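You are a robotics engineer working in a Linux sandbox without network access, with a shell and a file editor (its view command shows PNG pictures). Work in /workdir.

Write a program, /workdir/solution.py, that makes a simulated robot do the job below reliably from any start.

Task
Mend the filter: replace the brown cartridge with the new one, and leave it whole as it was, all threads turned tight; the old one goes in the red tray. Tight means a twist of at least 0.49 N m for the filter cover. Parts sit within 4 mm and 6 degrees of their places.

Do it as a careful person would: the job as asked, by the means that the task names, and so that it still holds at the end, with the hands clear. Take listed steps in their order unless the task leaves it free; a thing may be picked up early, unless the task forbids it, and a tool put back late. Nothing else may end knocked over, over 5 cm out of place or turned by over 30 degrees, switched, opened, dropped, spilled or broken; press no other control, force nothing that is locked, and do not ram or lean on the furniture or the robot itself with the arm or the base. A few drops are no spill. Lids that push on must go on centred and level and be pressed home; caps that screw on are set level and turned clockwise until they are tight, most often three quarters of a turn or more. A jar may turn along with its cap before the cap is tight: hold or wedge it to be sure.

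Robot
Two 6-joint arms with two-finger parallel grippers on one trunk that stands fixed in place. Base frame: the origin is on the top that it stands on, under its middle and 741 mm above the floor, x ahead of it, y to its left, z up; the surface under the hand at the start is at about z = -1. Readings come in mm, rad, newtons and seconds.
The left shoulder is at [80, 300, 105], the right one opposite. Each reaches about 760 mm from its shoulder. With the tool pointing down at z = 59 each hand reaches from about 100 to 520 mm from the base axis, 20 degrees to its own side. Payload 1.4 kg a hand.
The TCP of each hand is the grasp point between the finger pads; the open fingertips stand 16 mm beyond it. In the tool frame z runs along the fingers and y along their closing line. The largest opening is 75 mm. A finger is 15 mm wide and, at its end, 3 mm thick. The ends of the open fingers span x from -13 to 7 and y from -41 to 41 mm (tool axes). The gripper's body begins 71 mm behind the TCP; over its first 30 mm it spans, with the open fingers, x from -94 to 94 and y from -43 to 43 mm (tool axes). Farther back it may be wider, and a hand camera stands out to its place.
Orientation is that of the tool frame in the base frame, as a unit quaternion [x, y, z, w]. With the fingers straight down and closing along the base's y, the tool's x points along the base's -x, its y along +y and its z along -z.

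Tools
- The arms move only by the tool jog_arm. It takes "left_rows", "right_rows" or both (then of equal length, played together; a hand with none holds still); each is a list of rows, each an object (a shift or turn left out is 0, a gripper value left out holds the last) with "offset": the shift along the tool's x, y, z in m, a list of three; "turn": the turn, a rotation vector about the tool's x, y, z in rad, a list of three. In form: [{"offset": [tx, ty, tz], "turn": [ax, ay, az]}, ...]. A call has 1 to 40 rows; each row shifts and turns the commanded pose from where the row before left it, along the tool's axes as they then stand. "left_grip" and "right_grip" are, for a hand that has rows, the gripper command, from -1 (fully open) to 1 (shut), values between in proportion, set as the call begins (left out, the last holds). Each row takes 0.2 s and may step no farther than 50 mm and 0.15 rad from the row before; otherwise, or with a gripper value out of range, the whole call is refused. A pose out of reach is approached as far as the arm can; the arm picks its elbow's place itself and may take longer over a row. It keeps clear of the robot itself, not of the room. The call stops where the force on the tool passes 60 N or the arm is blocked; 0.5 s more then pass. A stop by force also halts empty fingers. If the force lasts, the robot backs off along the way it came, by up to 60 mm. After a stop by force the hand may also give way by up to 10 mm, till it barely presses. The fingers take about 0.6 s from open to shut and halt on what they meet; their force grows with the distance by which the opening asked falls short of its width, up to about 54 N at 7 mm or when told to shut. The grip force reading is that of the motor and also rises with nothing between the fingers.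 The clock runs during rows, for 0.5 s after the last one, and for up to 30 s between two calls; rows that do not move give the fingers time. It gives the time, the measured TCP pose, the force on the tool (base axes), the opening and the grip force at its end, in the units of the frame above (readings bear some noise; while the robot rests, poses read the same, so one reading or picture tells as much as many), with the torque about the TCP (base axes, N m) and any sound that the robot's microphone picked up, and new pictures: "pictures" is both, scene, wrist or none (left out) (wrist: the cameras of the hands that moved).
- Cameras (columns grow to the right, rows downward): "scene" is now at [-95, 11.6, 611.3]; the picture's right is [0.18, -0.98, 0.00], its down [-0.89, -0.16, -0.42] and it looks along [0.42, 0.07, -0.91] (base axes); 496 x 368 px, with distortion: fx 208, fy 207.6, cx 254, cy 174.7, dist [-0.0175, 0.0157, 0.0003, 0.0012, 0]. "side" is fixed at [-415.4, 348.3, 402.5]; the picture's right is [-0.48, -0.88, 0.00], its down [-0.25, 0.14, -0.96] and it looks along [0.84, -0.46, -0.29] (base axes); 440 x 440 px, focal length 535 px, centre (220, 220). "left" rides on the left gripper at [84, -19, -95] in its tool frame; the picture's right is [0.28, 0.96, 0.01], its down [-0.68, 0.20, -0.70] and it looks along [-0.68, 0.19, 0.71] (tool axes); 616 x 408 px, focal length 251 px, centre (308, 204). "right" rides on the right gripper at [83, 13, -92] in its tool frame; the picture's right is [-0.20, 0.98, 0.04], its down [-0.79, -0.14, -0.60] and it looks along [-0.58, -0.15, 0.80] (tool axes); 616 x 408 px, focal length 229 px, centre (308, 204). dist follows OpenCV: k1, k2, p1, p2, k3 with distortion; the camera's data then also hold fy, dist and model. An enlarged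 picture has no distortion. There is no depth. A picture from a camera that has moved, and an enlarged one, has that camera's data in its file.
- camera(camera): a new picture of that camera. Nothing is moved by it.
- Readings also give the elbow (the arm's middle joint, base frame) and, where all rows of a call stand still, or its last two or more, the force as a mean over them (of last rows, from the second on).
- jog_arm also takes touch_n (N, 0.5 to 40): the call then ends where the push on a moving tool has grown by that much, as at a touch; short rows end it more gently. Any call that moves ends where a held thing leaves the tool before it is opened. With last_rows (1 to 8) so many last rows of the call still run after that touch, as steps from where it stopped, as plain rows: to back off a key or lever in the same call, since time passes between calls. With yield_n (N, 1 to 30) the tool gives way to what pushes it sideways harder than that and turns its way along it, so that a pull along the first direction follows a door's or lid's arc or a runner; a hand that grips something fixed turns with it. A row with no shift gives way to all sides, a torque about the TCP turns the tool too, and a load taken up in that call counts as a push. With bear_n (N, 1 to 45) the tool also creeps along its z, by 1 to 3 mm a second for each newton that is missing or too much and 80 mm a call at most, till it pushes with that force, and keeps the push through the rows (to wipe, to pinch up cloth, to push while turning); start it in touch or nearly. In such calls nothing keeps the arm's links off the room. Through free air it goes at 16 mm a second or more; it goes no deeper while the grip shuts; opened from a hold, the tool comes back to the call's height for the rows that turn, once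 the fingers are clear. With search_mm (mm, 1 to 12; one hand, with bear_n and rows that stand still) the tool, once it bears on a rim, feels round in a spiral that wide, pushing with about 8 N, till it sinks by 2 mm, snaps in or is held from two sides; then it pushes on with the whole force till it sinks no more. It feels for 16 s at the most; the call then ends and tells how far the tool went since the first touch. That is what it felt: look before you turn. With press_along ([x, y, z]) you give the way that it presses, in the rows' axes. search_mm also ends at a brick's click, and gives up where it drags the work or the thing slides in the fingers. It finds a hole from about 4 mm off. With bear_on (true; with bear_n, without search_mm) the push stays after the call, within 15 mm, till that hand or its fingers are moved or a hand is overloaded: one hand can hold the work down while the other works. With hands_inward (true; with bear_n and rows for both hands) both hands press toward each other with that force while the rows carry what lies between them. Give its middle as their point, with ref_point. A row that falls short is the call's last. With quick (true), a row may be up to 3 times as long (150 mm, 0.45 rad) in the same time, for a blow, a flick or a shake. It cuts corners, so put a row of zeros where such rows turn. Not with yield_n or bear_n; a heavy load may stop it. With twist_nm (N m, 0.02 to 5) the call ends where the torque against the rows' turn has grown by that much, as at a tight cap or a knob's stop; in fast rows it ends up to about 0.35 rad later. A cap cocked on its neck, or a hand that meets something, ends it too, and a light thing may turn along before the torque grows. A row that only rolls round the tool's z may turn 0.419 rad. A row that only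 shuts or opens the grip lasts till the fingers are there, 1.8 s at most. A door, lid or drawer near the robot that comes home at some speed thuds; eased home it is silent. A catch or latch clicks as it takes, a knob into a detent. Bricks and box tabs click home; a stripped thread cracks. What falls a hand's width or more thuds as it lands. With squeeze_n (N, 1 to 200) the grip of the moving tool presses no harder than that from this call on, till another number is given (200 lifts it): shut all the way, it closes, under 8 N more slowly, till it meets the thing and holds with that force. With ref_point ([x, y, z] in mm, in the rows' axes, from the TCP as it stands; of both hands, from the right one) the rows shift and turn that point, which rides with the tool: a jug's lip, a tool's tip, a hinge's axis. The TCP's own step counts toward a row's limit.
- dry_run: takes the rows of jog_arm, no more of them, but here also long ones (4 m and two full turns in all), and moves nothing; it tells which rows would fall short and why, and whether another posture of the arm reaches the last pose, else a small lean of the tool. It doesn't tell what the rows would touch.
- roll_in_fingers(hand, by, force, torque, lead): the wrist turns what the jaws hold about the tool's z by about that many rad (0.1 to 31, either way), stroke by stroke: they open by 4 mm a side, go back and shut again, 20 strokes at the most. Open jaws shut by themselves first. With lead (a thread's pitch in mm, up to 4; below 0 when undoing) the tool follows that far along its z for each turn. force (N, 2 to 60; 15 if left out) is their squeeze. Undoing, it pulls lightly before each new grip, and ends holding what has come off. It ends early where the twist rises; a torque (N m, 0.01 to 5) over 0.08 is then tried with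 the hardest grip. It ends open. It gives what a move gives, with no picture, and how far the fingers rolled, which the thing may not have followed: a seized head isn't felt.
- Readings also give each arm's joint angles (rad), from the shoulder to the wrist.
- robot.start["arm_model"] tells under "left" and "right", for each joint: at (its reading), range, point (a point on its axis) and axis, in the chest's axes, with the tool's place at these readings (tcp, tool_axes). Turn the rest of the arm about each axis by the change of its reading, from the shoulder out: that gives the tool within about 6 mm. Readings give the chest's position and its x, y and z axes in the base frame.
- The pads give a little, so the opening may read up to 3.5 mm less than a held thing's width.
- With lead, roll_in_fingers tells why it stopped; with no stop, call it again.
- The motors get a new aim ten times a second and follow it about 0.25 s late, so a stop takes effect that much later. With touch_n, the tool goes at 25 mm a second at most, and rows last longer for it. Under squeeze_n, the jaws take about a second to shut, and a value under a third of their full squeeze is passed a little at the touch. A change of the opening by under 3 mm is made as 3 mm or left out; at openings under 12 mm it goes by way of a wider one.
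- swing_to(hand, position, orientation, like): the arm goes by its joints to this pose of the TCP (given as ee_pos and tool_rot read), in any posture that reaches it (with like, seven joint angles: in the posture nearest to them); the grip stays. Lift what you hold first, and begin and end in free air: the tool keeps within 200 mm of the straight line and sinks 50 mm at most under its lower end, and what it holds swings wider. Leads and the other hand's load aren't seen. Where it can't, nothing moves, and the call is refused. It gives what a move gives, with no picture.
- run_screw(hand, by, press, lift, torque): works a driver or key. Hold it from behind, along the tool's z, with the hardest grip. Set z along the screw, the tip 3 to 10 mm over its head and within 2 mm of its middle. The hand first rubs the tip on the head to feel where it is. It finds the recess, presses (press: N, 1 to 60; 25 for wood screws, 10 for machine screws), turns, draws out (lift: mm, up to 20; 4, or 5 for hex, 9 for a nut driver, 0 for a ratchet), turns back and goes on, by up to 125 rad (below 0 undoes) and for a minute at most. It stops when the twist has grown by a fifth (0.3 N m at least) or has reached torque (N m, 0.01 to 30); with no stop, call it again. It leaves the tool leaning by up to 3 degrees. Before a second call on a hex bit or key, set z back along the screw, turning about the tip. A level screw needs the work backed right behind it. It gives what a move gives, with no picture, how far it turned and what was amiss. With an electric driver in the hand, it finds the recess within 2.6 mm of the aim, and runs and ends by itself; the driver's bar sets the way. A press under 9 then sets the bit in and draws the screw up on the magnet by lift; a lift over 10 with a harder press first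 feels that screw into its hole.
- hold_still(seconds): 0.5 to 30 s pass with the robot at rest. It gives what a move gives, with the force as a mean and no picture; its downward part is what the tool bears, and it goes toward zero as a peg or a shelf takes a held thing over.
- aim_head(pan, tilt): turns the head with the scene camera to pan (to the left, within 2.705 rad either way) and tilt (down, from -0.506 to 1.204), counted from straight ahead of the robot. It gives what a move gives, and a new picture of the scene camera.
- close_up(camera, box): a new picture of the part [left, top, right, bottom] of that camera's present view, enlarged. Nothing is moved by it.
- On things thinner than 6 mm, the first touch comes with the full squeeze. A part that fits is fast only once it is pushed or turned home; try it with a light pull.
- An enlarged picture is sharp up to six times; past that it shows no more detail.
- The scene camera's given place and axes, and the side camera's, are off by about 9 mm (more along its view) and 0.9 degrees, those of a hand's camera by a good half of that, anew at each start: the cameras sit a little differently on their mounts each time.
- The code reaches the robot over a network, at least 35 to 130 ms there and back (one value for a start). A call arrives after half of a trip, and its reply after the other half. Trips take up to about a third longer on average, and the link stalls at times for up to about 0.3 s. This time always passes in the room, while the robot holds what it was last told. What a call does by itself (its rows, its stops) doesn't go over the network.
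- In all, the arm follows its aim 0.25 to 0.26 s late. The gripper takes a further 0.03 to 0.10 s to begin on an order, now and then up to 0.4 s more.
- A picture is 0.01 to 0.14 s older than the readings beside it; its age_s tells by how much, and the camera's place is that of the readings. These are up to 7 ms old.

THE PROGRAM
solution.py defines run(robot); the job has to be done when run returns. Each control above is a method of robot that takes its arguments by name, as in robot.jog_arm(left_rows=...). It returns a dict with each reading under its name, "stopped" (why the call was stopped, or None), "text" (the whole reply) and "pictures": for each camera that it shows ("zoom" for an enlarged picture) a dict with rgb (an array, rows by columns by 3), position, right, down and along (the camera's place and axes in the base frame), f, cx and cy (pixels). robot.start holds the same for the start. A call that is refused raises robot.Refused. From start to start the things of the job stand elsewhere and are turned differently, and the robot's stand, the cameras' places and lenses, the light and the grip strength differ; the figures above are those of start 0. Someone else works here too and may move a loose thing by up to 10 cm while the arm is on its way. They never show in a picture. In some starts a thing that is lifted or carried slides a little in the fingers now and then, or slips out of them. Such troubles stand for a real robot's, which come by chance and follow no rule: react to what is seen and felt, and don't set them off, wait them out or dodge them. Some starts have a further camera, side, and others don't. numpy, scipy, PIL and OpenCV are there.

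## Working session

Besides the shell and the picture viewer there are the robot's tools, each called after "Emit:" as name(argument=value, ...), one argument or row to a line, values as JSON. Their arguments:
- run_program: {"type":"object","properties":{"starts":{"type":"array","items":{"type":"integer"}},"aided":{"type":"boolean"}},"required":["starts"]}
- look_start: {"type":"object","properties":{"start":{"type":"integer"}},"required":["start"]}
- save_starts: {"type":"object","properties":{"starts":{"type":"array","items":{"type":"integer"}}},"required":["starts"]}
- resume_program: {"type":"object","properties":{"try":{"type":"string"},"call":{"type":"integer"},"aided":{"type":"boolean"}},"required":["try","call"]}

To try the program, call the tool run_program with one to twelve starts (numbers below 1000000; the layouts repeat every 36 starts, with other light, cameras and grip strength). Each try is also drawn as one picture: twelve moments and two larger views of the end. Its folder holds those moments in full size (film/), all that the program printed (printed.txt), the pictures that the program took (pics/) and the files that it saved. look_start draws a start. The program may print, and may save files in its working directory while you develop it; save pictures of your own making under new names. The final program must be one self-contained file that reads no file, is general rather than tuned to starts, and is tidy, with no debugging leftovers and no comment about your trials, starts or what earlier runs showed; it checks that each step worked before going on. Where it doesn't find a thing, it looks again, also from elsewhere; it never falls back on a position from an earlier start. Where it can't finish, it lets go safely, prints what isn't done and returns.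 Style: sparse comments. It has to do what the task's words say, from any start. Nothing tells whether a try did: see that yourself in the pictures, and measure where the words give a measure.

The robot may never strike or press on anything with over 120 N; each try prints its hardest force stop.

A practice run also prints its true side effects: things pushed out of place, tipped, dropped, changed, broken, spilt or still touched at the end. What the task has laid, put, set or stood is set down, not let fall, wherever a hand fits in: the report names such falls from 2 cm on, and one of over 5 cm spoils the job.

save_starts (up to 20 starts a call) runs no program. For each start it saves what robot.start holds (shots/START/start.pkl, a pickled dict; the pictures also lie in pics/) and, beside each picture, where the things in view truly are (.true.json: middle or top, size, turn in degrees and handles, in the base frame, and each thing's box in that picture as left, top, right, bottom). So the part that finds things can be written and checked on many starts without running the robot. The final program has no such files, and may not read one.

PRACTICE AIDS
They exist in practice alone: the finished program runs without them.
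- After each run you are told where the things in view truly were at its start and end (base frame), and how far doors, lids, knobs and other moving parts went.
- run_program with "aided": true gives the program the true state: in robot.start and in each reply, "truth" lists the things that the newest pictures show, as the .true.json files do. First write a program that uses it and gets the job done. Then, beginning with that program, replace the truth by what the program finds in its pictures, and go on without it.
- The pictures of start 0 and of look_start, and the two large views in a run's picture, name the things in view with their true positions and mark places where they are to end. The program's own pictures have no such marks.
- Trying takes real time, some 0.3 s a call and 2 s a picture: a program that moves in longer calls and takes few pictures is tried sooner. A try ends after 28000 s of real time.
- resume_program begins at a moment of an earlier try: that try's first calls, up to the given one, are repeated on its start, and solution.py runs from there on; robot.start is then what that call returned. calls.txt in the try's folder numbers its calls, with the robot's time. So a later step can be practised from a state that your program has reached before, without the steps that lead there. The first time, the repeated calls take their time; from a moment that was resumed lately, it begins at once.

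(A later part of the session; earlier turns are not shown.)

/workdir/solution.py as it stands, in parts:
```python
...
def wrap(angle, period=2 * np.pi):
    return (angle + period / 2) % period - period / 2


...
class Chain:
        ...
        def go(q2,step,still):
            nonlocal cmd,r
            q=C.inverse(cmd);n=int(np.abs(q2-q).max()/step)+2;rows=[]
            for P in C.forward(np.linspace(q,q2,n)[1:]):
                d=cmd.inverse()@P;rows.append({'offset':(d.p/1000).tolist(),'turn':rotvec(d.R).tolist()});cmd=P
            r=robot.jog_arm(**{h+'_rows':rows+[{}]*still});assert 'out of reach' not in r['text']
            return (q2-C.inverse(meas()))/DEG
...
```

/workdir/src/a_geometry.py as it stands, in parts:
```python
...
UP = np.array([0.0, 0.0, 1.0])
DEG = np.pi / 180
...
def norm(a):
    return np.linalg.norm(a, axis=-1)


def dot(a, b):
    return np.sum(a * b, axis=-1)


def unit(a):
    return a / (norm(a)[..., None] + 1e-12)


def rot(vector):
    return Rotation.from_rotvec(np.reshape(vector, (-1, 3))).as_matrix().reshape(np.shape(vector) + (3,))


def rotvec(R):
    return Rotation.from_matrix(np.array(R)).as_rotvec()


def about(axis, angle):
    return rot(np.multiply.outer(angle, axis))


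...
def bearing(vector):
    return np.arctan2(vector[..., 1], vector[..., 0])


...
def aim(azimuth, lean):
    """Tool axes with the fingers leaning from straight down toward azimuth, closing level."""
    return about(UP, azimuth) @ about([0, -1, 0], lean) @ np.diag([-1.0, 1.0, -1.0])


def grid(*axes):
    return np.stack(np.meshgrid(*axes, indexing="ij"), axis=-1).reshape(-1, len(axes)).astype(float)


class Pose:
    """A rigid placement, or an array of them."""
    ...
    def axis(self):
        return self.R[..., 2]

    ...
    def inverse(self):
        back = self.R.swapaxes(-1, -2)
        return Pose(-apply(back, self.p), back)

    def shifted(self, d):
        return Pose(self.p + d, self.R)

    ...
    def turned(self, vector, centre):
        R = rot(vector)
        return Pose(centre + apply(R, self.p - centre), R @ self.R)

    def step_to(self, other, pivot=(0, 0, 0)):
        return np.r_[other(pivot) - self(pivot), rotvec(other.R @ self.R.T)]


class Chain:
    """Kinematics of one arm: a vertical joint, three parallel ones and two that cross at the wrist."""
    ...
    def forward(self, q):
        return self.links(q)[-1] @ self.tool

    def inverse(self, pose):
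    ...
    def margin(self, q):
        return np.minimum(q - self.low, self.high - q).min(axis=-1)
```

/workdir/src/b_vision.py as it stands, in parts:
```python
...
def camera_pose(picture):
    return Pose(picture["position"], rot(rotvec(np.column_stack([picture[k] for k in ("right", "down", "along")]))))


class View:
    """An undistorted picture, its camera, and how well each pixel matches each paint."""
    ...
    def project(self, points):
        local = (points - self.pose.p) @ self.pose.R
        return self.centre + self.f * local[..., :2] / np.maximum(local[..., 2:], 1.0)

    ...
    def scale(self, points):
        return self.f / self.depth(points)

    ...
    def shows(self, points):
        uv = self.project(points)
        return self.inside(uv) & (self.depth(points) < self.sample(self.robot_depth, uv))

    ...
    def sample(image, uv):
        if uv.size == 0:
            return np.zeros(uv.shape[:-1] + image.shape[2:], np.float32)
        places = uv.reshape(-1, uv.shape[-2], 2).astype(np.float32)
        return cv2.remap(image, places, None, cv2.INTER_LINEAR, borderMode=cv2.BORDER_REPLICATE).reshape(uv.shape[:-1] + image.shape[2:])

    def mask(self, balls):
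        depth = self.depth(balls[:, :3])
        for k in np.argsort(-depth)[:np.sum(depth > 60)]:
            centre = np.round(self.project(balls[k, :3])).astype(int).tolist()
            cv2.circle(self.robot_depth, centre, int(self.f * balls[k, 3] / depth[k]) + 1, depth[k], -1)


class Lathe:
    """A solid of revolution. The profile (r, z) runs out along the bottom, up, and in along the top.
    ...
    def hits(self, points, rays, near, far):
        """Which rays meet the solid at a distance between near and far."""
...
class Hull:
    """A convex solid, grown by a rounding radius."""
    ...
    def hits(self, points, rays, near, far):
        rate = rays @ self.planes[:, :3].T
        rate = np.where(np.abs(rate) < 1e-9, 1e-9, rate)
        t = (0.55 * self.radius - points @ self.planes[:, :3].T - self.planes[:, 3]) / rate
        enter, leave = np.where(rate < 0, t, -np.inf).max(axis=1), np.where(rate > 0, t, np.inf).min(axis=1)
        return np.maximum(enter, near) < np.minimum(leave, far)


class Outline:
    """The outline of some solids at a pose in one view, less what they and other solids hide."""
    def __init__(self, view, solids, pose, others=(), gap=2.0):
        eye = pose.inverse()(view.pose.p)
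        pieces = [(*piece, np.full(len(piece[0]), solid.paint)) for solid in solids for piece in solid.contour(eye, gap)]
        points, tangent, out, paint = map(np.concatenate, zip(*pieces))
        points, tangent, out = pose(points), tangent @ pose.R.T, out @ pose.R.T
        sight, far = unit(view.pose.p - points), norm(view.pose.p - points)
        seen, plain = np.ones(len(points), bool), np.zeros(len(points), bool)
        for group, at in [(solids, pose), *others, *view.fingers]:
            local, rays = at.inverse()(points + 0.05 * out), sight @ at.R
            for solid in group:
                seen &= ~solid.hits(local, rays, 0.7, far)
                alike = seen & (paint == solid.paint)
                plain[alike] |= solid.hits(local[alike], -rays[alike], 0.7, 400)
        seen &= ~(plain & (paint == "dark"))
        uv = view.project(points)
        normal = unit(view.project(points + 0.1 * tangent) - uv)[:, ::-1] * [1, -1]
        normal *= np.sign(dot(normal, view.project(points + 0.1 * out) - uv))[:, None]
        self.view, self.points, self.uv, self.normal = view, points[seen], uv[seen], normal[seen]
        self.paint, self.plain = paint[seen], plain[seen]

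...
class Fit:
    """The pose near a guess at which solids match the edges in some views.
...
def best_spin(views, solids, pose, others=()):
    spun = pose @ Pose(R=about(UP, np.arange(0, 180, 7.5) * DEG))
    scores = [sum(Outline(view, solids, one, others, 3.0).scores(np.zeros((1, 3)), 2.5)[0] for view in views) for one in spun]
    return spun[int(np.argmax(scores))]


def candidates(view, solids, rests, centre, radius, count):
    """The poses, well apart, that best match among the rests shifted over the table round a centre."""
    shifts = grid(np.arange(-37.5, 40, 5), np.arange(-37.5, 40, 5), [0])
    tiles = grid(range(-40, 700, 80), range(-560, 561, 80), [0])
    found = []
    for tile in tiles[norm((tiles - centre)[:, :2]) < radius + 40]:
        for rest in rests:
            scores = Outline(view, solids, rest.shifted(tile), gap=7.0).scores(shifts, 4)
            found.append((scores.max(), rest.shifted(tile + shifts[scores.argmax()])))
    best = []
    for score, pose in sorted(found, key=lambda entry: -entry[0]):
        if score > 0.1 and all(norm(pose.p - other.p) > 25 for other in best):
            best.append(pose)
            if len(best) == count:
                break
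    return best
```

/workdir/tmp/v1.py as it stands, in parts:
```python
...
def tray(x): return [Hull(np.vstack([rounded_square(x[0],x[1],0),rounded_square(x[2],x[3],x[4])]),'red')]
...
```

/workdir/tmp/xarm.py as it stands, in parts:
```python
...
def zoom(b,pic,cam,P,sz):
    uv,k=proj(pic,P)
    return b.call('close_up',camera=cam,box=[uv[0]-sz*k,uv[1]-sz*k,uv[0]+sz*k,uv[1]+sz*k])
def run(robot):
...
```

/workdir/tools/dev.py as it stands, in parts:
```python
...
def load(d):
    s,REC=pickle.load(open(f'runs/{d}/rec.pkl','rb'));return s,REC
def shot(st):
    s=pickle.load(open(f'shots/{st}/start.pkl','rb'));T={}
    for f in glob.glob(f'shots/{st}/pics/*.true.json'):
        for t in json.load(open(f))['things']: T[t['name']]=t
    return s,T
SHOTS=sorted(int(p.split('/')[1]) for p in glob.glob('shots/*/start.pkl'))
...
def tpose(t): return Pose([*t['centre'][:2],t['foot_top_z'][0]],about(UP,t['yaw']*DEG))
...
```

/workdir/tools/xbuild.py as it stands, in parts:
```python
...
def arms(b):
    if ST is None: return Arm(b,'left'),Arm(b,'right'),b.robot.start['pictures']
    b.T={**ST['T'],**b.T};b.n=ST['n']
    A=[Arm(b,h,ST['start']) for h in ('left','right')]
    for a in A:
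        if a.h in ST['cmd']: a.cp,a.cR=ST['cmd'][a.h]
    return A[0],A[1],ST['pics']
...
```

```bash
cd /workdir
cat > src/c_parts.py <<'EOF'
# ---------------------------------------------------------------- the things

CARTRIDGE_SEAT = 20.0
PLUG_SEAT = 115.0
COVER_SHUT, COVER_LOOSE = 30.5, 40.5
TRAY_FLOOR = 4.0
PITCH = 4.0


def box(x, y, low, high):
    return grid([-x, x], [-y, y], [low, high])


def rings(*profile):
    circle = about(UP, np.arange(12) * 30 * DEG)[..., 0]
    return np.vstack([1.03 * r * circle + z * UP for r, z in profile])


def rounded_square(half, radius, z):
    quarter, arc = (grid(range(4), np.linspace(0, 1, 4)) * np.pi / 2).T
    return (np.sqrt(2) * (half - radius) * about(UP, quarter + np.pi / 4) + radius * about(UP, quarter + arc))[..., 0] + z * UP


def raised(solids, height):
    return [solid.raised(height) for solid in solids]


def spins(stop, step):
    return Pose(R=about(UP, np.arange(0, stop, step) * DEG))


def tipped(height, tilt, stop, step):
    return list(spins(stop, step) @ Pose(height * UP, about([0, 1, 0], tilt * DEG)))


def holds(tip_height, leans):
    """Tool poses in a part's frame with the lowest corners of the fingers at that height, close to its axis."""
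    lean = np.array(leans) * DEG
    corner = aim(0.0, lean) @ [6, 0, 16]
    return Pose(tip_height * UP - corner * [0.8, 0, 1], aim(0.0, lean))


def finger_solids(width):
    levels = [(-5.5, 6.1, 2.8, 16), (-27.5, 7, 7.15, -11.7), (-45, 8, 16.3, -36)]
    solids = []
    for side in (-1, 1):
        cuts = [[(x, side * (width / 2 + y), z) for x, y in ((a, 0), (b, 0), (b, t), (a, t / 2))] for a, b, t, z in levels]
        solids += [Hull(cuts[0] + cuts[1], "dark"), Hull(cuts[1] + cuts[2], "dark")]
    return solids


PALM = [Hull(grid([-60, 9], [-70, 70], [-75, -34]), "none")]
PLATE = [Hull(box(79, 61, 1, 5), "dark", 1)]
SOCKET = [Lathe([(0, 6), (56, 6), (56, 24), (52.3, 30), (42.6, 30), (42.6, 41.8), (41.2, 44.4), (34.4, 44.4), (34.4, 20), (0, 20)], "blue")]
COLLAR = [Lathe([(43, 0), (49.1, 0), (49.1, 18.5), (43, 30), (36, 30), (36, 21.5), (43, 13.5)], "blue")]
CAP = [Lathe([(0, 135), (41, 135), (41, 137), (38, 140), (0, 140)], "blue")]
HANDLE = [Hull(box(26.75, 5, 142, 158.8), "blue", 3)]


class Thing:
    """Something on the table. Its frame lies in the middle of its foot."""

    fallen = ()

    def __init__(self, name, solids, corners, upright=(Pose(),)):
        self.name, self.solids, self.corners, self.upright = name, solids, corners, list(upright)
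        self.planes = np.unique(ConvexHull(corners).equations.round(4), axis=0)
        self.middle = corners[:, 2].max() / 2 * UP
        self.radius, self.extent = norm(corners[:, :2]).max(), norm(corners - self.middle).max()
        self.pose = None

    def gap(self, points):
        normals = self.pose.R @ self.planes[:, :3].T
        return ((points - self.pose.p) @ normals + self.planes[:, 3]).max(axis=-1)


class Cartridge(Thing):
    fallen = tipped(27.5, 90, 180, 12)
    holds, best_lean, squeeze, weight = holds(88, [25, 35, 45, 55, 65, 75]), 45 * DEG, 45, 0.7
    sides = [(end @ spin, 55.0) for end in (Pose(), Pose(125 * UP, np.diag([1, -1, -1]))) for spin in spins(360, 15)]

    def __init__(self, name, paint, bore=()):
        tube = Lathe([(14, 0), (27.5, 0), (27.5, 125), (14, 125)], paint, bore)
        super().__init__(name, [tube], rings(*((27.5, z) for z in np.linspace(0, 125, 4))))


class Plug(Thing):
    fallen = tipped(3.8, 25, 360, 45)
    holds, best_lean, squeeze, weight = holds(15.5, [25, 35, 45]), 35 * DEG, 30, 0.1
    sides = [(spin, 18.0) for spin in spins(360, 15)]

    def __init__(self):
        profile = [(0, 0), (9, 0), (13, 10), (30, 10), (30, 13), (9, 13), (9, 27), (0, 27)]
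        super().__init__("guide plug", [Lathe(profile, "yellow")], rings((9, 0), (30, 11.5), (9, 27)))


class Cover(Thing):
    fallen = tipped(50, 94, 360, 10)
    holds, best_lean, squeeze, weight = holds(144, [40, 45, 50, 55, 60, 65]), 52 * DEG, 200, 2.0
    sides = list(zip(spins(360, 90), [16.0, 59.5] * 2))

    def __init__(self):
        super().__init__("cover", COLLAR + CAP + HANDLE, rings((49, 0), (49, 20), (44, 60), (42, 100), (41, 138), (30, 162)))


class Base(Thing):
    def __init__(self):
        super().__init__("filter", PLATE + SOCKET, np.vstack([box(80, 62, 0, 6), box(80, 6, 0, 22), rings((55, 28), (42, 44))]))


class Tray(Thing):
    def __init__(self):
        shell = Hull(np.vstack([rounded_square(71, 20, 0), rounded_square(80, 20, 35)]), "red")
        super().__init__("red tray", [shell], box(80, 80, 0, 35), spins(90, 10))


class Leaflet(Thing):
    def __init__(self):
        face = np.vstack([grid([-92, -89], [-211, 211], [0]), grid([52, 55], [-211, 211], [267])])
        stand = np.vstack([face, box(96, 211, 0, 3), grid([75], [-211, 211], [267])])
        super().__init__("leaflet", [Hull(face, "white")], stand, Pose(R=about(UP, np.arange(-45, 46, 5) * DEG)))


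class Mast(Thing):
    def __init__(self):
        super().__init__("mast", [], np.vstack([rings((52, 0), (45, 100)), rings((25, 560)) - [160, 0, 0]]))
        self.pose = Pose()


EOF
cat > src/d_survey.py <<'EOF'
# ---------------------------------------------------------------- calibration

class Survey:
    """A Kalman filter for the place of the filter and the errors of the joint readings and camera mounts."""

    BASE = slice(0, 4)
    JOINTS = {"left": slice(4, 10), "right": slice(10, 16)}
    MOUNT = {"left": slice(16, 22), "right": slice(22, 28), "scene": slice(28, 34)}

    def __init__(self, start):
        self.chains = {hand: Chain(start, hand) for hand in self.JOINTS}
        self.mounts = {hand: tool_reading(start, hand).inverse() @ camera_pose(start["pictures"][hand]) for hand in self.JOINTS}
        joints, mount = np.array([0.8, 0.8, 0.7, 1.6, 1.3, 2.3]) * DEG, [5, 5, 5] + [0.5 * DEG] * 3
        self.scale = np.r_[50, 50, 8, 0.2, joints, joints, mount, mount, 8, 8, 14, [0.8 * DEG] * 3]
        self.state, self.spread = np.zeros(34), np.diag(self.scale ** 2)

    def offsets(self, hand):
        return self.state[self.JOINTS[hand]]

    def base(self, state):
        return Pose(state[:3], about(UP, state[3]))

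    def tool(self, view, state):
        chain = self.chains[view.name]
        return chain.forward(chain.inverse(view.told @ self.mounts[view.name].inverse()) + state[self.JOINTS[view.name]])

    def camera(self, view, state):
        error = state[self.MOUNT[view.name]]
        told = self.tool(view, state) @ self.mounts[view.name] if view.name in self.mounts else view.told
        return told @ Pose(error[:3], rot(error[3:]))

    def drift(self, hand, travel):
        k = self.JOINTS[hand]
        self.spread[k, k] += np.eye(6) * min(travel, 1.0) * (0.1 * DEG) ** 2

    def linearised(self, view, place, seen, pivot, state):
        def miss(x):
            return seen.step_to(view.pose @ self.camera(view, x).inverse() @ place(x), pivot)

        now = miss(state)
        return now, np.column_stack([(miss(state + step) - now) / step.sum() for step in np.diag(self.scale / 100)])

    def doubt(self, view, place, pivot):
        slopes = self.linearised(view, place, place(self.state), pivot, self.state)[1]
        spread = np.sqrt(np.diag(slopes @ self.spread @ slopes.T))
        return np.array([spread[:2].max(), spread[2], spread[3:5].max(), spread[5]]) + [2, 2, 0.01, 0.01]

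    def update(self, view, place, fit, pivot, play=np.zeros(6)):
        """Learns from a fit of something whose pose is place(state), give or take its play."""
        noise = np.diag(np.square(np.r_[0.5, 0.5, 0.5, 0.004, 0.004, 0.004] + play))
        weight = np.linalg.solve(np.eye(6) + fit.information @ noise, fit.information)
        prior, state = np.linalg.inv(self.spread), self.state
        for _ in range(2):
            miss, slopes = self.linearised(view, place, fit.pose, pivot, state)
            self.spread = np.linalg.inv(prior + slopes.T @ weight @ slopes)
            state = state - self.spread @ (slopes.T @ weight @ miss + prior @ (state - self.state))
        self.state, before = state, view.pose
        view.pose = self.camera(view, state)
        return view.pose @ before.inverse() @ fit.pose


EOF
cat > src/e_arm.py <<'EOF'
# ---------------------------------------------------------------- moving an arm

class Trouble(Exception):
    """A step did not work out."""


def tool_reading(readings, hand):
    return Pose(readings[hand + "_ee_pos"], Rotation.from_quat(readings[hand + "_tool_rot"]).as_matrix())


def beads(a, b, radius, end_radius=None):
    ends = np.r_[a, radius], np.r_[b, end_radius or radius]
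    return np.linspace(*ends, int(norm(ends[1] - ends[0]) / max(1.2 * radius, 18)) + 2)


def carried(pose, balls):
    centres = pose(balls[:, :3])
    return np.concatenate([centres, np.broadcast_to(balls[:, 3:], centres.shape[:-1] + (1,))], axis=-1)


def between(balls, others):
    square = dot(balls[..., :3], balls[..., :3])[..., None] - 2 * balls[..., :3] @ others[:, :3].T + dot(others[:, :3], others[:, :3])
    return (np.sqrt(np.abs(square)) - others[:, 3] - balls[..., 3:]).min(axis=(-1, -2))


class Link:
    def __init__(self, robot):
        self.robot, self.readings = robot, dict(robot.start)

    def call(self, name, **arguments):
        try:
            reply = getattr(self.robot, name)(**arguments)
        except self.robot.Refused as refusal:
            raise Trouble(f"{name} was refused: {refusal}") from refusal
        self.readings.update(reply)
        return reply


class Arm:
    """One arm, in corrected joint angles. Its commands lead by the joints' friction and sag."""

    FRICTION = np.array([0.5, 0.8, 1.25, 1.45, 1.0, 0.85]) * DEG
    STIFFNESS = np.array([75, 75, 75, 10, 10, 10]) * 1000.0
    LEVERS = np.array([350, 350, 300, 200, 170, 120])
    OPEN = 75.0

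    def __init__(self, hand, link, survey):
        self.hand, self.link, self.survey, self.chain = hand, link, survey, survey.chains[hand]
        self.foot, self.lens = self.chain.points[0], survey.mounts[hand]
        self.command, self.in_step = tool_reading(link.readings, hand), True
        self.drag, self.trim = np.zeros(6), np.zeros(6)
        self.load = self.grip = None
        foot, shoulder, elbow, pitch, wrist = self.chain.points[:5]
        crest = elbow + 55 * np.cross(unit(pitch - elbow), self.chain.axes[1])
        motor = wrist - 55 * self.chain.axes[4] * np.sign(self.chain.axes[4] @ self.chain.tool.R[:, 0])
        self.limbs = [beads(foot - 25 * UP, shoulder, 46), beads(shoulder, elbow, 40, 46), beads(crest, pitch, 42, 38), beads(wrist, motor, 38)]
        self.rest = self.chain.inverse(Pose(self.foot * [1, 1, 0] + [240, 0, 300], aim(0.0, 55 * DEG)))

    def reading(self, name):
        return self.link.readings[f"{self.hand}_{name}"]

    @property
    def width(self):
        return self.reading("gripper_width")

    @property
    def joints(self):
        return self.chain.inverse(tool_reading(self.link.readings, self.hand)) + self.survey.offsets(self.hand)

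    @property
    def pose(self):
        return self.chain.forward(self.joints)

    def heading(self, point):
        return bearing(point - self.foot)

    def slack(self, q):
        """How far these postures are from the joint limits and from singular ones (rad)."""
        chain = self.chain
        reach = norm((chain.links(q)[3](chain.points[4]) - self.foot)[..., :2])
        limits = np.minimum(chain.margin(q) - 0.02, chain.margin(q - self.survey.offsets(self.hand)) - 0.04)
        return np.min([limits, (reach - 60) / 300, np.sin(q[..., 4]) - 0.3, (q[..., 2] - 0.55) / 2], axis=0)

    def hand_balls(self, width):
        camera = self.lens([0, 0, -13])
        balls = [beads((-44, 0, -95), (-44, 0, -135), 32), beads((-15, 0, -130), camera, 9), [np.r_[camera, 22]],
                 beads((-14, -26, -78), (-14, 26, -78), 20), beads((-72, -22, -88), (-72, 22, -88), 26)]
        for side in (-1, 1):
            y = side * (width / 2 + 2)
            balls += [beads((3, y, 13), (-5, y + 16 * side, -54), 3, 16), beads((-3, y, 13), (-40, y + 6 * side, -40), 3, 10),
                      beads((-50, y + 12 * side, -54), (-80, y + 14 * side, -60), 15)]
        return np.vstack(balls)

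    def balls(self, q, width=None):
        """Balls that cover the base, the three links and the hand."""
        links = self.chain.links(q)
        hand = carried(links[5] @ self.chain.tool, self.hand_balls(width or self.width))
        return [carried(link, limb) for link, limb in zip(links, self.limbs)] + [hand]

    def sag(self, q):
        if self.load is None:
            return self.trim
        rise = (self.chain.forward(q + 1e-3 * np.eye(6)).p[:, 2] - self.chain.forward(q).p[2]) / 1e-3
        return self.trim + self.load.weight * rise / self.STIFFNESS

    def resync(self):
        self.command, self.in_step, self.drag = tool_reading(self.link.readings, self.hand), True, np.zeros(6)
        self.link.call("swing_to", hand=self.hand, position=list(self.reading("ee_pos")),
                       orientation=list(self.reading("tool_rot")), like=list(self.reading("joint angles")))

    def jog(self, aims, still=1, **options):
        """Moves the command through these joint angles. Returns why it stopped early, if it did."""
        rows = []
        for q in aims:
            goal = self.chain.forward(q - self.survey.offsets(self.hand))
            step = self.command.inverse() @ goal
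            turn = rotvec(step.R)
            n = int(max(norm(step.p) / 48, norm(turn) / 0.145)) + 1
            rows += [{"offset": (step.p @ rot(turn * k / n) / n / 1000).tolist(), "turn": (turn / n).tolist()} for k in range(n)]
            self.command = goal
        rows += [{}] * still
        for k in range(0, len(rows), 40):
            self.in_step = False
            reply = self.link.call("jog_arm", **{self.hand + "_rows": rows[k:k + 40]}, **options)
            if reply["stopped"] or "out of reach" in reply["text"]:
                return reply["stopped"] or "out of reach"
            self.in_step = True
        return None

    def follow(self, waypoints, pace, free=True, **options):
        """Goes through joint waypoints at up to pace mm a row. In free air, it learns from where it ends."""
        if not self.in_step:
            self.resync()
        corners = np.vstack([self.joints, waypoints])
        along = np.r_[0, np.cumsum(norm(np.diff(corners, axis=0) * self.LEVERS) + 1e-6)]
        eased = along[-1] * (1 - np.cos(np.linspace(0, np.pi, int(1.3 * along[-1] / pace) + 2))) / 2
        path = np.column_stack([np.interp(eased, along, column) for column in corners.T])
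        aims = []
        for q, step in zip(path[1:], np.diff(path, axis=0)):
            self.drag = np.clip(self.drag + step / (0.12 * DEG), -1, 1)
            aims.append(q + self.sag(q) + self.drag * self.FRICTION)
        self.survey.drift(self.hand, along[-1] / 300)
        stopped = self.jog(aims, **options)
        if self.load is not None and self.width < 0.5 * self.load.sides[0][1]:
            raise Trouble(f"the {self.load.name} slipped out of the {self.hand} hand")
        if stopped and free:
            raise Trouble(f"the {self.hand} arm was stopped: {stopped}")
        if free:
            self.trim = np.clip(self.trim + 0.7 * (path[-1] - self.joints), -1.5 * self.FRICTION, 1.5 * self.FRICTION)
        return stopped

    def move(self, goal, pace=12, free=True, **options):
        start = self.pose
        step = np.outer(np.linspace(0, 1, 7)[1:], start.step_to(goal))
        q = self.chain.inverse(start.turned(step[:, 3:], start.p).shifted(step[:, :3]))
        if self.slack(q).min() < min(self.slack(self.joints), 0) - 0.03:
            raise Trouble(f"the {self.hand} arm cannot reach that far")
        return self.follow(q, pace, free, **options)

    def settle(self, goal, tolerance=1.2):
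        for _ in range(4):
            miss = self.pose.step_to(goal)
            if norm(miss[:3]) < tolerance and norm(miss[3:]) < 0.4 * DEG * tolerance:
                break
            self.move(goal)

    def relax(self):
        if not self.in_step:
            self.resync()
        self.drag, self.trim = np.zeros(6), np.zeros(6)
        self.jog([self.joints], still=0)

    def fingers(self, width, squeeze=200):
        if not self.in_step:
            self.resync()
        self.jog([], still=3, squeeze_n=squeeze, **{self.hand + "_grip": 1 - 2 * min(width / self.OPEN, 1)})


EOF
python3 - <<'EOF'
s=open('/workdir/src/b_vision.py').read()
s=s.replace("for group, at in [(solids, pose), *others, *view.fingers]:","for group, at in [(solids, pose), *others, *((group, view.pose @ at) for group, at in view.fingers)]:")
a=s.index("def candidates")
s=s[:a]+'''def candidates(view, solids, rests):
    """Yields the rests, shifted over the table, that match well: best first, and well apart."""
    shifts = grid(np.arange(-37.5, 40, 5), np.arange(-37.5, 40, 5), [0])
    found = []
    for rest in rests:
        for block in grid([120, 360, 600], range(-360, 361, 240), [0]):
            outline = Outline(view, solids, rest.shifted(block), gap=7.0)
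            for tile in grid([-80, 0, 80], [-80, 0, 80], [0]):
                found.append((outline.scores(tile + shifts[::3], 8).max(), rest.shifted(block + tile)))
    tiles, found = sorted(found, key=lambda entry: -entry[0])[:60], []
    for _, pose in tiles:
        scores = Outline(view, solids, pose, gap=6.0).scores(shifts, 4)
        found.append((scores.max(), pose.shifted(shifts[scores.argmax()])))
    given = []
    for score, pose in sorted(found, key=lambda entry: -entry[0]):
        if score > 0.1 and all(norm(pose.p - other.p) > 25 for other in given):
            given.append(pose)
            yield pose


'''
open('/workdir/src/b_vision.py','w').write(s)
EOF
cat > tmp/v3.py <<'EOF'
exec(open('tools/dev.py').read())
class R: pass
for st in SHOTS:
    s,T=shot(st);r=R();r.start=s;sv=Survey(s);arms=[Arm(h,Link(r),sv) for h in ('left','right')]
    v=View('scene',s['pictures']['scene'])
    for a in arms: v.mask(np.vstack(a.balls(a.joints)))
    old=Cartridge('o','brown');new=Cartridge('n','white',(0,3));out=[]
    for name,solids,rests in (('filter cover',SOCKET+raised(COLLAR+CAP,30.5)+raised(old.solids,20),[Pose()]),('cartridge',new.solids,new.upright),('red tray',Tray().solids,Tray().upright),('leaflet',Leaflet().solids,Leaflet().upright)):
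        t=time.time();c=list(itertools.islice(candidates(v,solids,rests),3));t=time.time()-t
        F=[Fit([v],solids,p,[6,6,.01,.1 if len(rests)>1 else 0],[0,0,50]) for p in c]
        out.append(f"{name[:4]} {t:.1f}s "+' '.join(f"{norm(f.pose.p[:2]-T[name]['centre'][:2]):3.0f}/{f.quality:.2f}" for f in F).ljust(26))
    print(f'{st:2}',' | '.join(out))
EOF
python3 tmp/v3.py
```

```text
 0 filt 1.1s  24/0.85  94/0.33 122/0.15 | cart 0.3s 507/0.67  28/0.71 471/0.47 | red  1.6s  26/0.96  52/0.37  53/0.40 | leaf 5.3s  27/0.86  46/0.56  64/0.57
 1 filt 1.1s   5/0.79 132/0.29 163/0.34 | cart 0.3s   3/1.00 397/0.55 510/0.67 | red  1.7s   4/0.96  40/0.38  78/0.19 | leaf 5.3s   6/0.87 110/0.39 193/0.35
 2 filt 1.2s   8/0.74 129/0.28 158/0.28 | cart 0.4s  11/0.98 133/0.35 203/0.48 | red  1.7s   5/0.94  37/0.40  32/0.36 | leaf 5.7s   7/0.86 220/0.50 140/0.47
 3 filt 1.2s  15/0.79  94/0.30 119/0.32 | cart 0.4s  17/1.00 237/0.54 325/0.46 | red  1.8s  18/0.81  55/0.22  41/0.18 | leaf 5.5s  19/0.86 227/0.60 108/0.60
 4 filt 1.2s  11/0.84 130/0.29 160/0.30 | cart 0.4s  10/0.96 153/0.48 155/0.51 | red  1.8s   6/0.98  48/0.28  45/0.32 | leaf 5.5s   7/0.91  56/0.61  29/0.63
 5 filt 1.2s   7/0.89 108/0.32 134/0.32 | cart 0.3s   7/1.00 307/0.46 544/0.51 | red  1.7s   7/0.97  26/0.22  65/0.23 | leaf 5.3s   7/0.88  42/0.56 193/0.53
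 6 filt 1.2s   8/0.71 115/0.28 101/0.15 | cart 0.4s   4/0.79 213/0.62 155/0.53 | red  1.7s  13/0.73  43/0.22  30/0.30 | leaf 5.4s  12/0.95  87/0.61 738/0.41
 7 filt 1.2s  18/0.82  17/0.74 133/0.34 | cart 0.4s  17/1.00 438/0.53 384/0.43 | red  1.8s  19/0.97  73/0.26  89/0.23 | leaf 5.9s  17/0.90 111/0.60 124/0.48
 8 filt 1.2s   2/0.81 119/0.28 149/0.26 | cart 0.4s   3/1.00 392/0.57 351/0.54 | red  1.8s   7/0.95  42/0.37  48/0.32 | leaf 5.7s   6/0.90  22/0.64  98/0.56
 9 filt 1.3s   9/0.75 144/0.28 113/0.24 | cart 0.4s  12/0.87 343/0.53  18/0.68 | red  1.8s   9/0.64  33/0.19  56/0.17 | leaf 5.8s  28/0.75 614/0.48 593/0.44
10 filt 1.2s   2/0.84 119/0.28 149/0.30 | cart 0.4s   5/0.91 234/0.58 280/0.52 | red  1.8s   6/0.97  10/0.95  57/0.27 | leaf 5.6s   6/0.94 117/0.53  79/0.51
11 filt 1.3s  18/0.62 178/0.40  24/0.51 | cart 0.4s 472/0.53 489/0.46 585/0.43 | red  1.8s  28/0.89  59/0.26  47/0.18 | leaf 5.9s   3/0.73  97/0.58 543/0.42
12 filt 1.3s  11/0.85 104/0.30 284/0.16 | cart 0.4s  13/0.94 324/0.49 117/0.51 | red  1.9s  15/0.97   3/0.69  20/0.23 | leaf 5.9s  13/0.83 675/0.47 641/0.45
13 filt 1.2s  10/0.66 129/0.27 160/0.34 | cart 0.4s  10/1.00 337/0.56 346/0.50 | red  1.7s   5/0.81  11/0.90  84/0.18 | leaf 5.5s   4/0.94  91/0.62 207/0.41
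15 filt 1.2s   2/0.88 115/0.27 165/0.23 | cart 0.4s   5/0.97 521/0.42 439/0.57 | red  1.8s   6/0.92  10/0.86  18/0.34 | leaf 5.5s   2/0.88 599/0.44 632/0.45
16 filt 1.2s   3/0.87 137/0.34 101/0.34 | cart 0.4s   2/1.00 171/0.58 254/0.66 | red  1.7s   7/0.97  12/0.86  24/0.29 | leaf 6.2s   9/0.73  47/0.49 146/0.46
17 filt 1.3s   8/0.82 172/0.34 191/0.19 | cart 0.3s   7/1.00 225/0.57 384/0.65 | red  1.9s   9/1.00  20/0.45  26/0.39 | leaf 5.5s   6/0.83 556/0.42  56/0.60
18 filt 1.2s  14/0.87 135/0.29  27/0.51 | cart 0.4s  16/1.00 285/0.54 404/0.64 | red  1.7s  11/0.92  33/0.49  22/0.26 | leaf 5.5s  13/0.87  34/0.52 134/0.56
19 filt 1.3s   9/0.82 100/0.36 231/0.19 | cart 0.4s  10/1.00 338/0.64 291/0.36 | red  1.7s  10/0.97  51/0.51  19/0.80 | leaf 5.5s   9/0.92 691/0.76 703/0.80
```

```bash
cd /workdir && cat > src/f_world.py <<'EOF'
# ---------------------------------------------------------------- where things are, and ways between them

class World:
    def __init__(self, robot):
        self.link, self.survey = Link(robot), Survey(robot.start)
        self.arms = [Arm(hand, self.link, self.survey) for hand in ("left", "right")]
        self.base, self.cover, self.plug, self.tray, self.leaflet = Base(), Cover(), Plug(), Tray(), Leaflet()
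        self.old, self.new = Cartridge("old cartridge", "brown"), Cartridge("new cartridge", "white", bore=(0, 3))
        self.things = [self.base, self.cover, self.plug, self.old, self.new, self.tray, self.leaflet, Mast()]
        self.greys = {name: View(name, robot.start["pictures"][name]).grey for name in ("left", "right", "scene")}
        self.overview = None
        self.threaded = True

    @property
    def table(self):
        return self.survey.state[2]

    def other(self, arm):
        return self.arms[1 - self.arms.index(arm)]

    def holder(self, part):
        return next((arm for arm in self.arms if arm.load is part), None)

    def standing(self):
        return [thing for thing in self.things if thing.pose is not None and not self.holder(thing)]

    def stack(self, point):
        """The things that stand under or round a point."""
        return [thing for thing in self.standing() if norm((thing.pose.p - point)[:2]) < min(thing.radius, 60)]

    def solids_but(self, *things):
        return [(thing.solids, thing.pose) for thing in self.things if thing.pose is not None and thing not in (*things, self.tray)]

    # -------- pictures

    def view(self, name, picture):
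        view = View(name, picture, self.greys[name])
        view.pose = self.survey.camera(view, self.survey.state)
        for arm in self.arms:
            if arm.load:
                arm.load.pose = arm.pose @ arm.grip
            if arm.hand == name:
                view.fingers = [(finger_solids(arm.width) + PALM, view.pose.inverse() @ arm.pose)]
            else:
                view.mask(np.vstack(arm.balls(arm.joints)))
        return view

    def photo(self, name):
        view = self.view(name, self.link.call("camera", camera=name)["pictures"][name])
        if name == "scene":
            self.overview = view
        return view

    def turn_head(self, pan):
        self.overview = self.view("scene", self.link.call("aim_head", pan=pan, tilt=0.95)["pictures"]["scene"])

    def close_up(self, centre, radius):
        wide = self.overview
        wide.pose = self.survey.camera(wide, self.survey.state)
        half = wide.size / 2 * np.clip(2 * radius * wide.scale(centre) / wide.size[1], 1 / 6, 1)
        uv = np.clip(wide.project(centre), half, wide.size - half)
        return self.view("scene", self.link.call("close_up", camera="scene", box=np.r_[uv - half, uv + half].tolist())["pictures"]["zoom"])

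    def match(self, thing, view, guess, doubt, pivot=None, least=0.6):
        fit = Fit([view], thing.solids, guess, doubt, thing.middle if pivot is None else pivot, self.solids_but(thing))
        return fit if fit.quality > least and fit.length > min(1.5 * thing.extent, 300) else None

    # -------- calibration

    def learn(self, view, place, fit, pivot, play=np.zeros(6)):
        seen = self.survey.update(view, place, fit, pivot, play)
        base = self.survey.base(self.survey.state)
        shift = base.p - self.base.pose.p
        for thing in self.standing():
            if thing.solids:
                thing.pose = thing.pose.shifted(shift)
        self.base.pose = base
        return seen

    def register(self, view):
        """Corrects the view and its arm by the filter's base, and by the cover while that is on its thread."""
        survey, base, cover = self.survey, self.base, self.cover
        fit = self.match(base, view, base.pose, survey.doubt(view, survey.base, base.middle))
        if fit:
            self.learn(view, survey.base, fit, base.middle)
        if self.threaded:
            seat = base.pose.inverse() @ cover.pose

            def place(state):
                return survey.base(state) @ seat

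            fit = self.match(cover, view, cover.pose, survey.doubt(view, place, cover.middle) + [0, 1, 0, 0.1])
            if fit:
                seen = self.learn(view, place, fit, cover.middle, [0.3, 0.3, 2, 0.002, 0.002, 0.2])
                cover.pose = Pose([*base.pose.p[:2], seen.p[2]], about(UP, seen.yaw))
        return fit is not None

    def register_whole(self, view):
        parts, pivot = (self.base, self.cover, self.plug, self.old), 90 * UP
        solids = self.base.solids + raised(COLLAR + CAP, self.cover.pose.p[2] - self.table) + raised(self.old.solids, CARTRIDGE_SEAT)
        doubt, others = self.survey.doubt(view, self.survey.base, pivot), self.solids_but(*parts)
        for tilt in ([0, 0, 0], [1, 0, 0], [-1, 0, 0], [0, 1, 0], [0, -1, 0]):
            guess = self.base.pose.turned(1.5 * doubt[2] * np.array(tilt), self.base.pose(pivot))
            fit = Fit([view], solids, guess, doubt, pivot, others)
            if fit.quality > 0.62 and fit.length > 400:
                self.learn(view, self.survey.base, fit, pivot, [1.5, 1.5, 1.5, 0.01, 0.01, 0.02])
                return True
        return False

    def register_fingers(self, arm, view):
        view.fingers = []
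        fit = Fit([view], finger_solids(arm.width), arm.pose, [5, 5, 0.008, 0.006], np.zeros(3), [(PALM, arm.pose)])
        if fit.quality > 0.7:
            self.survey.update(view, lambda state: self.survey.tool(view, state), fit, np.zeros(3))
        view.fingers = [(finger_solids(arm.width) + PALM, view.pose.inverse() @ arm.pose)]

    def find_filter(self):
        shape = SOCKET + raised(COLLAR + CAP, COVER_SHUT) + raised(self.old.solids, CARTRIDGE_SEAT)
        for guess in itertools.islice(candidates(self.overview, shape, [Pose()]), 3):
            view = self.close_up(guess(90 * UP), 130)
            fit = Fit([view], shape, guess, [10, 10, 0.015, 0], 90 * UP)
            if fit.quality > 0.45:
                self.survey.state[Survey.BASE] = [*fit.pose.p[:2], 0, best_spin([view], PLATE, fit.pose, [(shape, fit.pose)]).yaw]
                self.base.pose = self.survey.base(self.survey.state)
                self.old.pose = self.base.pose.raised(CARTRIDGE_SEAT)
                self.plug.pose = self.old.pose.raised(PLUG_SEAT)
                handle = best_spin([view], CAP + HANDLE, fit.pose.raised(COVER_SHUT))
                self.cover.pose = Pose(self.base.pose(COVER_SHUT * UP), about(UP, handle.yaw))
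                if self.register_whole(view):
                    self.register(view)
                return True
        return False

    # -------- loose things

    def in_the_open(self, thing, pose):
        middle = pose(thing.middle)[None]
        board, eye = self.leaflet.pose, self.overview.pose.p
        if thing is self.leaflet or board is None:
            return True
        hidden = self.leaflet.solids[0].hits(board.inverse()(middle), unit(eye - middle) @ board.R, 0, 2000)
        return not hidden[0]

    def find(self, thing, fallen=True):
        """Looks for a thing with the head camera: where it was, then all over the table."""
        if thing.pose is not None and self.confirm(thing, thing.pose):
            return True
        self.photo("scene")
        for rests in (thing.upright, thing.fallen if fallen else ()):
            guesses = candidates(self.overview, thing.solids, [rest.raised(self.table) for rest in rests])
            guesses = (guess for guess in guesses if self.in_the_open(thing, guess))
            if any(self.confirm(thing, guess) for guess in itertools.islice(guesses, 4)):
                return True
        return False

    def confirm(self, thing, guess):
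        view = self.close_up(guess(thing.middle), thing.extent + 30)
        if thing is self.cover:
            guess = best_spin([view], thing.solids, Fit([view], COLLAR + CAP, guess, [5, 1, 0.01, 0.08], thing.middle).pose)
        fit = self.match(thing, view, guess, [5, 1, 0.01, 0.08], least=0.55)
        if fit:
            thing.pose = fit.pose
        return fit is not None

    def viewpoint(self, arm, target, height, swing=0.0, room=20):
        """A posture from which the hand's camera sees a column of that height, if there is one."""
        turn, lean, back, z = grid(np.arange(-60, 61, 15) * DEG, np.arange(15, 56, 10) * DEG, range(70, 220, 35), range(150, 290, 30)).T
        azimuth = arm.heading(target) + turn
        tools = Pose(target - back[:, None] * about(UP, azimuth)[..., 0], aim(azimuth, lean)).raised(z)
        seen = (tools @ arm.lens).inverse()(target + rings((70, 0), (50, height))[::2])
        cut = np.maximum(np.abs(seen[..., :2]) / np.maximum(seen[..., 2:], 1) - [1.0, 0.66], 0).sum(axis=(1, 2))
        q = arm.chain.inverse(tools)
        cost = self.strain(arm, q, room=room) + 100 * cut + 25 * np.abs(turn - swing) + norm(seen).mean(axis=1) / 10
        return q[cost.argmin()] if np.isfinite(cost.min()) else None

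    def free_spots(self, arm, part):
        """Bare places on the table for a part, best first."""
        view = self.overview
        spots = grid(range(110, 460, 20), range(-400, 401, 20), [self.table])
        patch = spots[:, None] + rings((part.radius + 15, 0), (part.radius / 2, 0))
        light, tint = (View.sample(view.maps[name], view.project(patch)) for name in ("light", "tint"))
        doubt = 3 * (~view.shows(patch)).mean(axis=1) + 3 * tint.mean(axis=1) + 2 * np.maximum(np.ptp(light, axis=1) - 0.3, 0)
        column = spots[:, None] + np.outer([0, 1, 2], part.middle)
        room = np.min([thing.gap(column).min(axis=1) for thing in self.standing() if thing is not part], axis=0) - part.radius
        lanes = [thing.pose.p - 130 * unit((thing.pose.p - start) * [1, 1, 0]) for thing in (self.base, self.new, self.tray)
                 for start in (view.pose.p, *(one.foot for one in self.arms)) if norm((thing.pose.p - start)[:2]) < 520]
        lane = norm((spots[:, None] - lanes)[..., :2]).min(axis=1) - part.radius
        feet = np.min([norm((spots - one.foot)[:, :2]) for one in self.arms], axis=0)
        cost = (doubt + np.maximum(70 - room, 0) / 40 + np.maximum(70 - lane, 0) * part.middle[2] / 5000
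                + ((norm((spots - arm.foot)[:, :2]) - 290) / 130) ** 2 + norm(spots - self.base.pose.p) / 600)
        usable = (room > 20) & (feet > 120 + part.radius)
        return spots[usable][np.argsort(cost[usable])]

    # -------- planning

    def gaps(self, arm, q, width=None, ignore=(), loaded=False):
        """For each posture, the distances to the table, the robot and each thing."""
        base, upper, fore, wrist, hand = arm.balls(q, width)
        if loaded:
            hand = np.concatenate([hand, carried(arm.chain.forward(q) @ arm.grip, np.pad(arm.load.corners, ((0, 0), (0, 1))))], axis=-2)
        balls, other = np.concatenate([upper, fore, wrist, hand], axis=-2), self.other(arm)
        own = np.concatenate([base, upper], axis=-2)[..., None, :]
        gaps = [(balls[..., 2] - balls[..., 3]).min(axis=-1) - self.table,
                between(balls, np.vstack(other.balls(other.joints))) - 15,
                (norm(hand[..., None, :, :3] - own[..., :3]) - hand[..., None, :, 3] - own[..., 3]).min(axis=(-1, -2))]
        gaps += [(thing.gap(balls[..., :3]) - balls[..., 3]).min(axis=-1) for thing in self.standing() if thing not in ignore]
        return np.stack(gaps, axis=-1)

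    @staticmethod
    def crowding(gaps):
        return np.sum((np.maximum(45 - gaps, 0) / 12) ** 3, axis=-1)

    def strain(self, arm, q, width=None, ignore=(), room=4):
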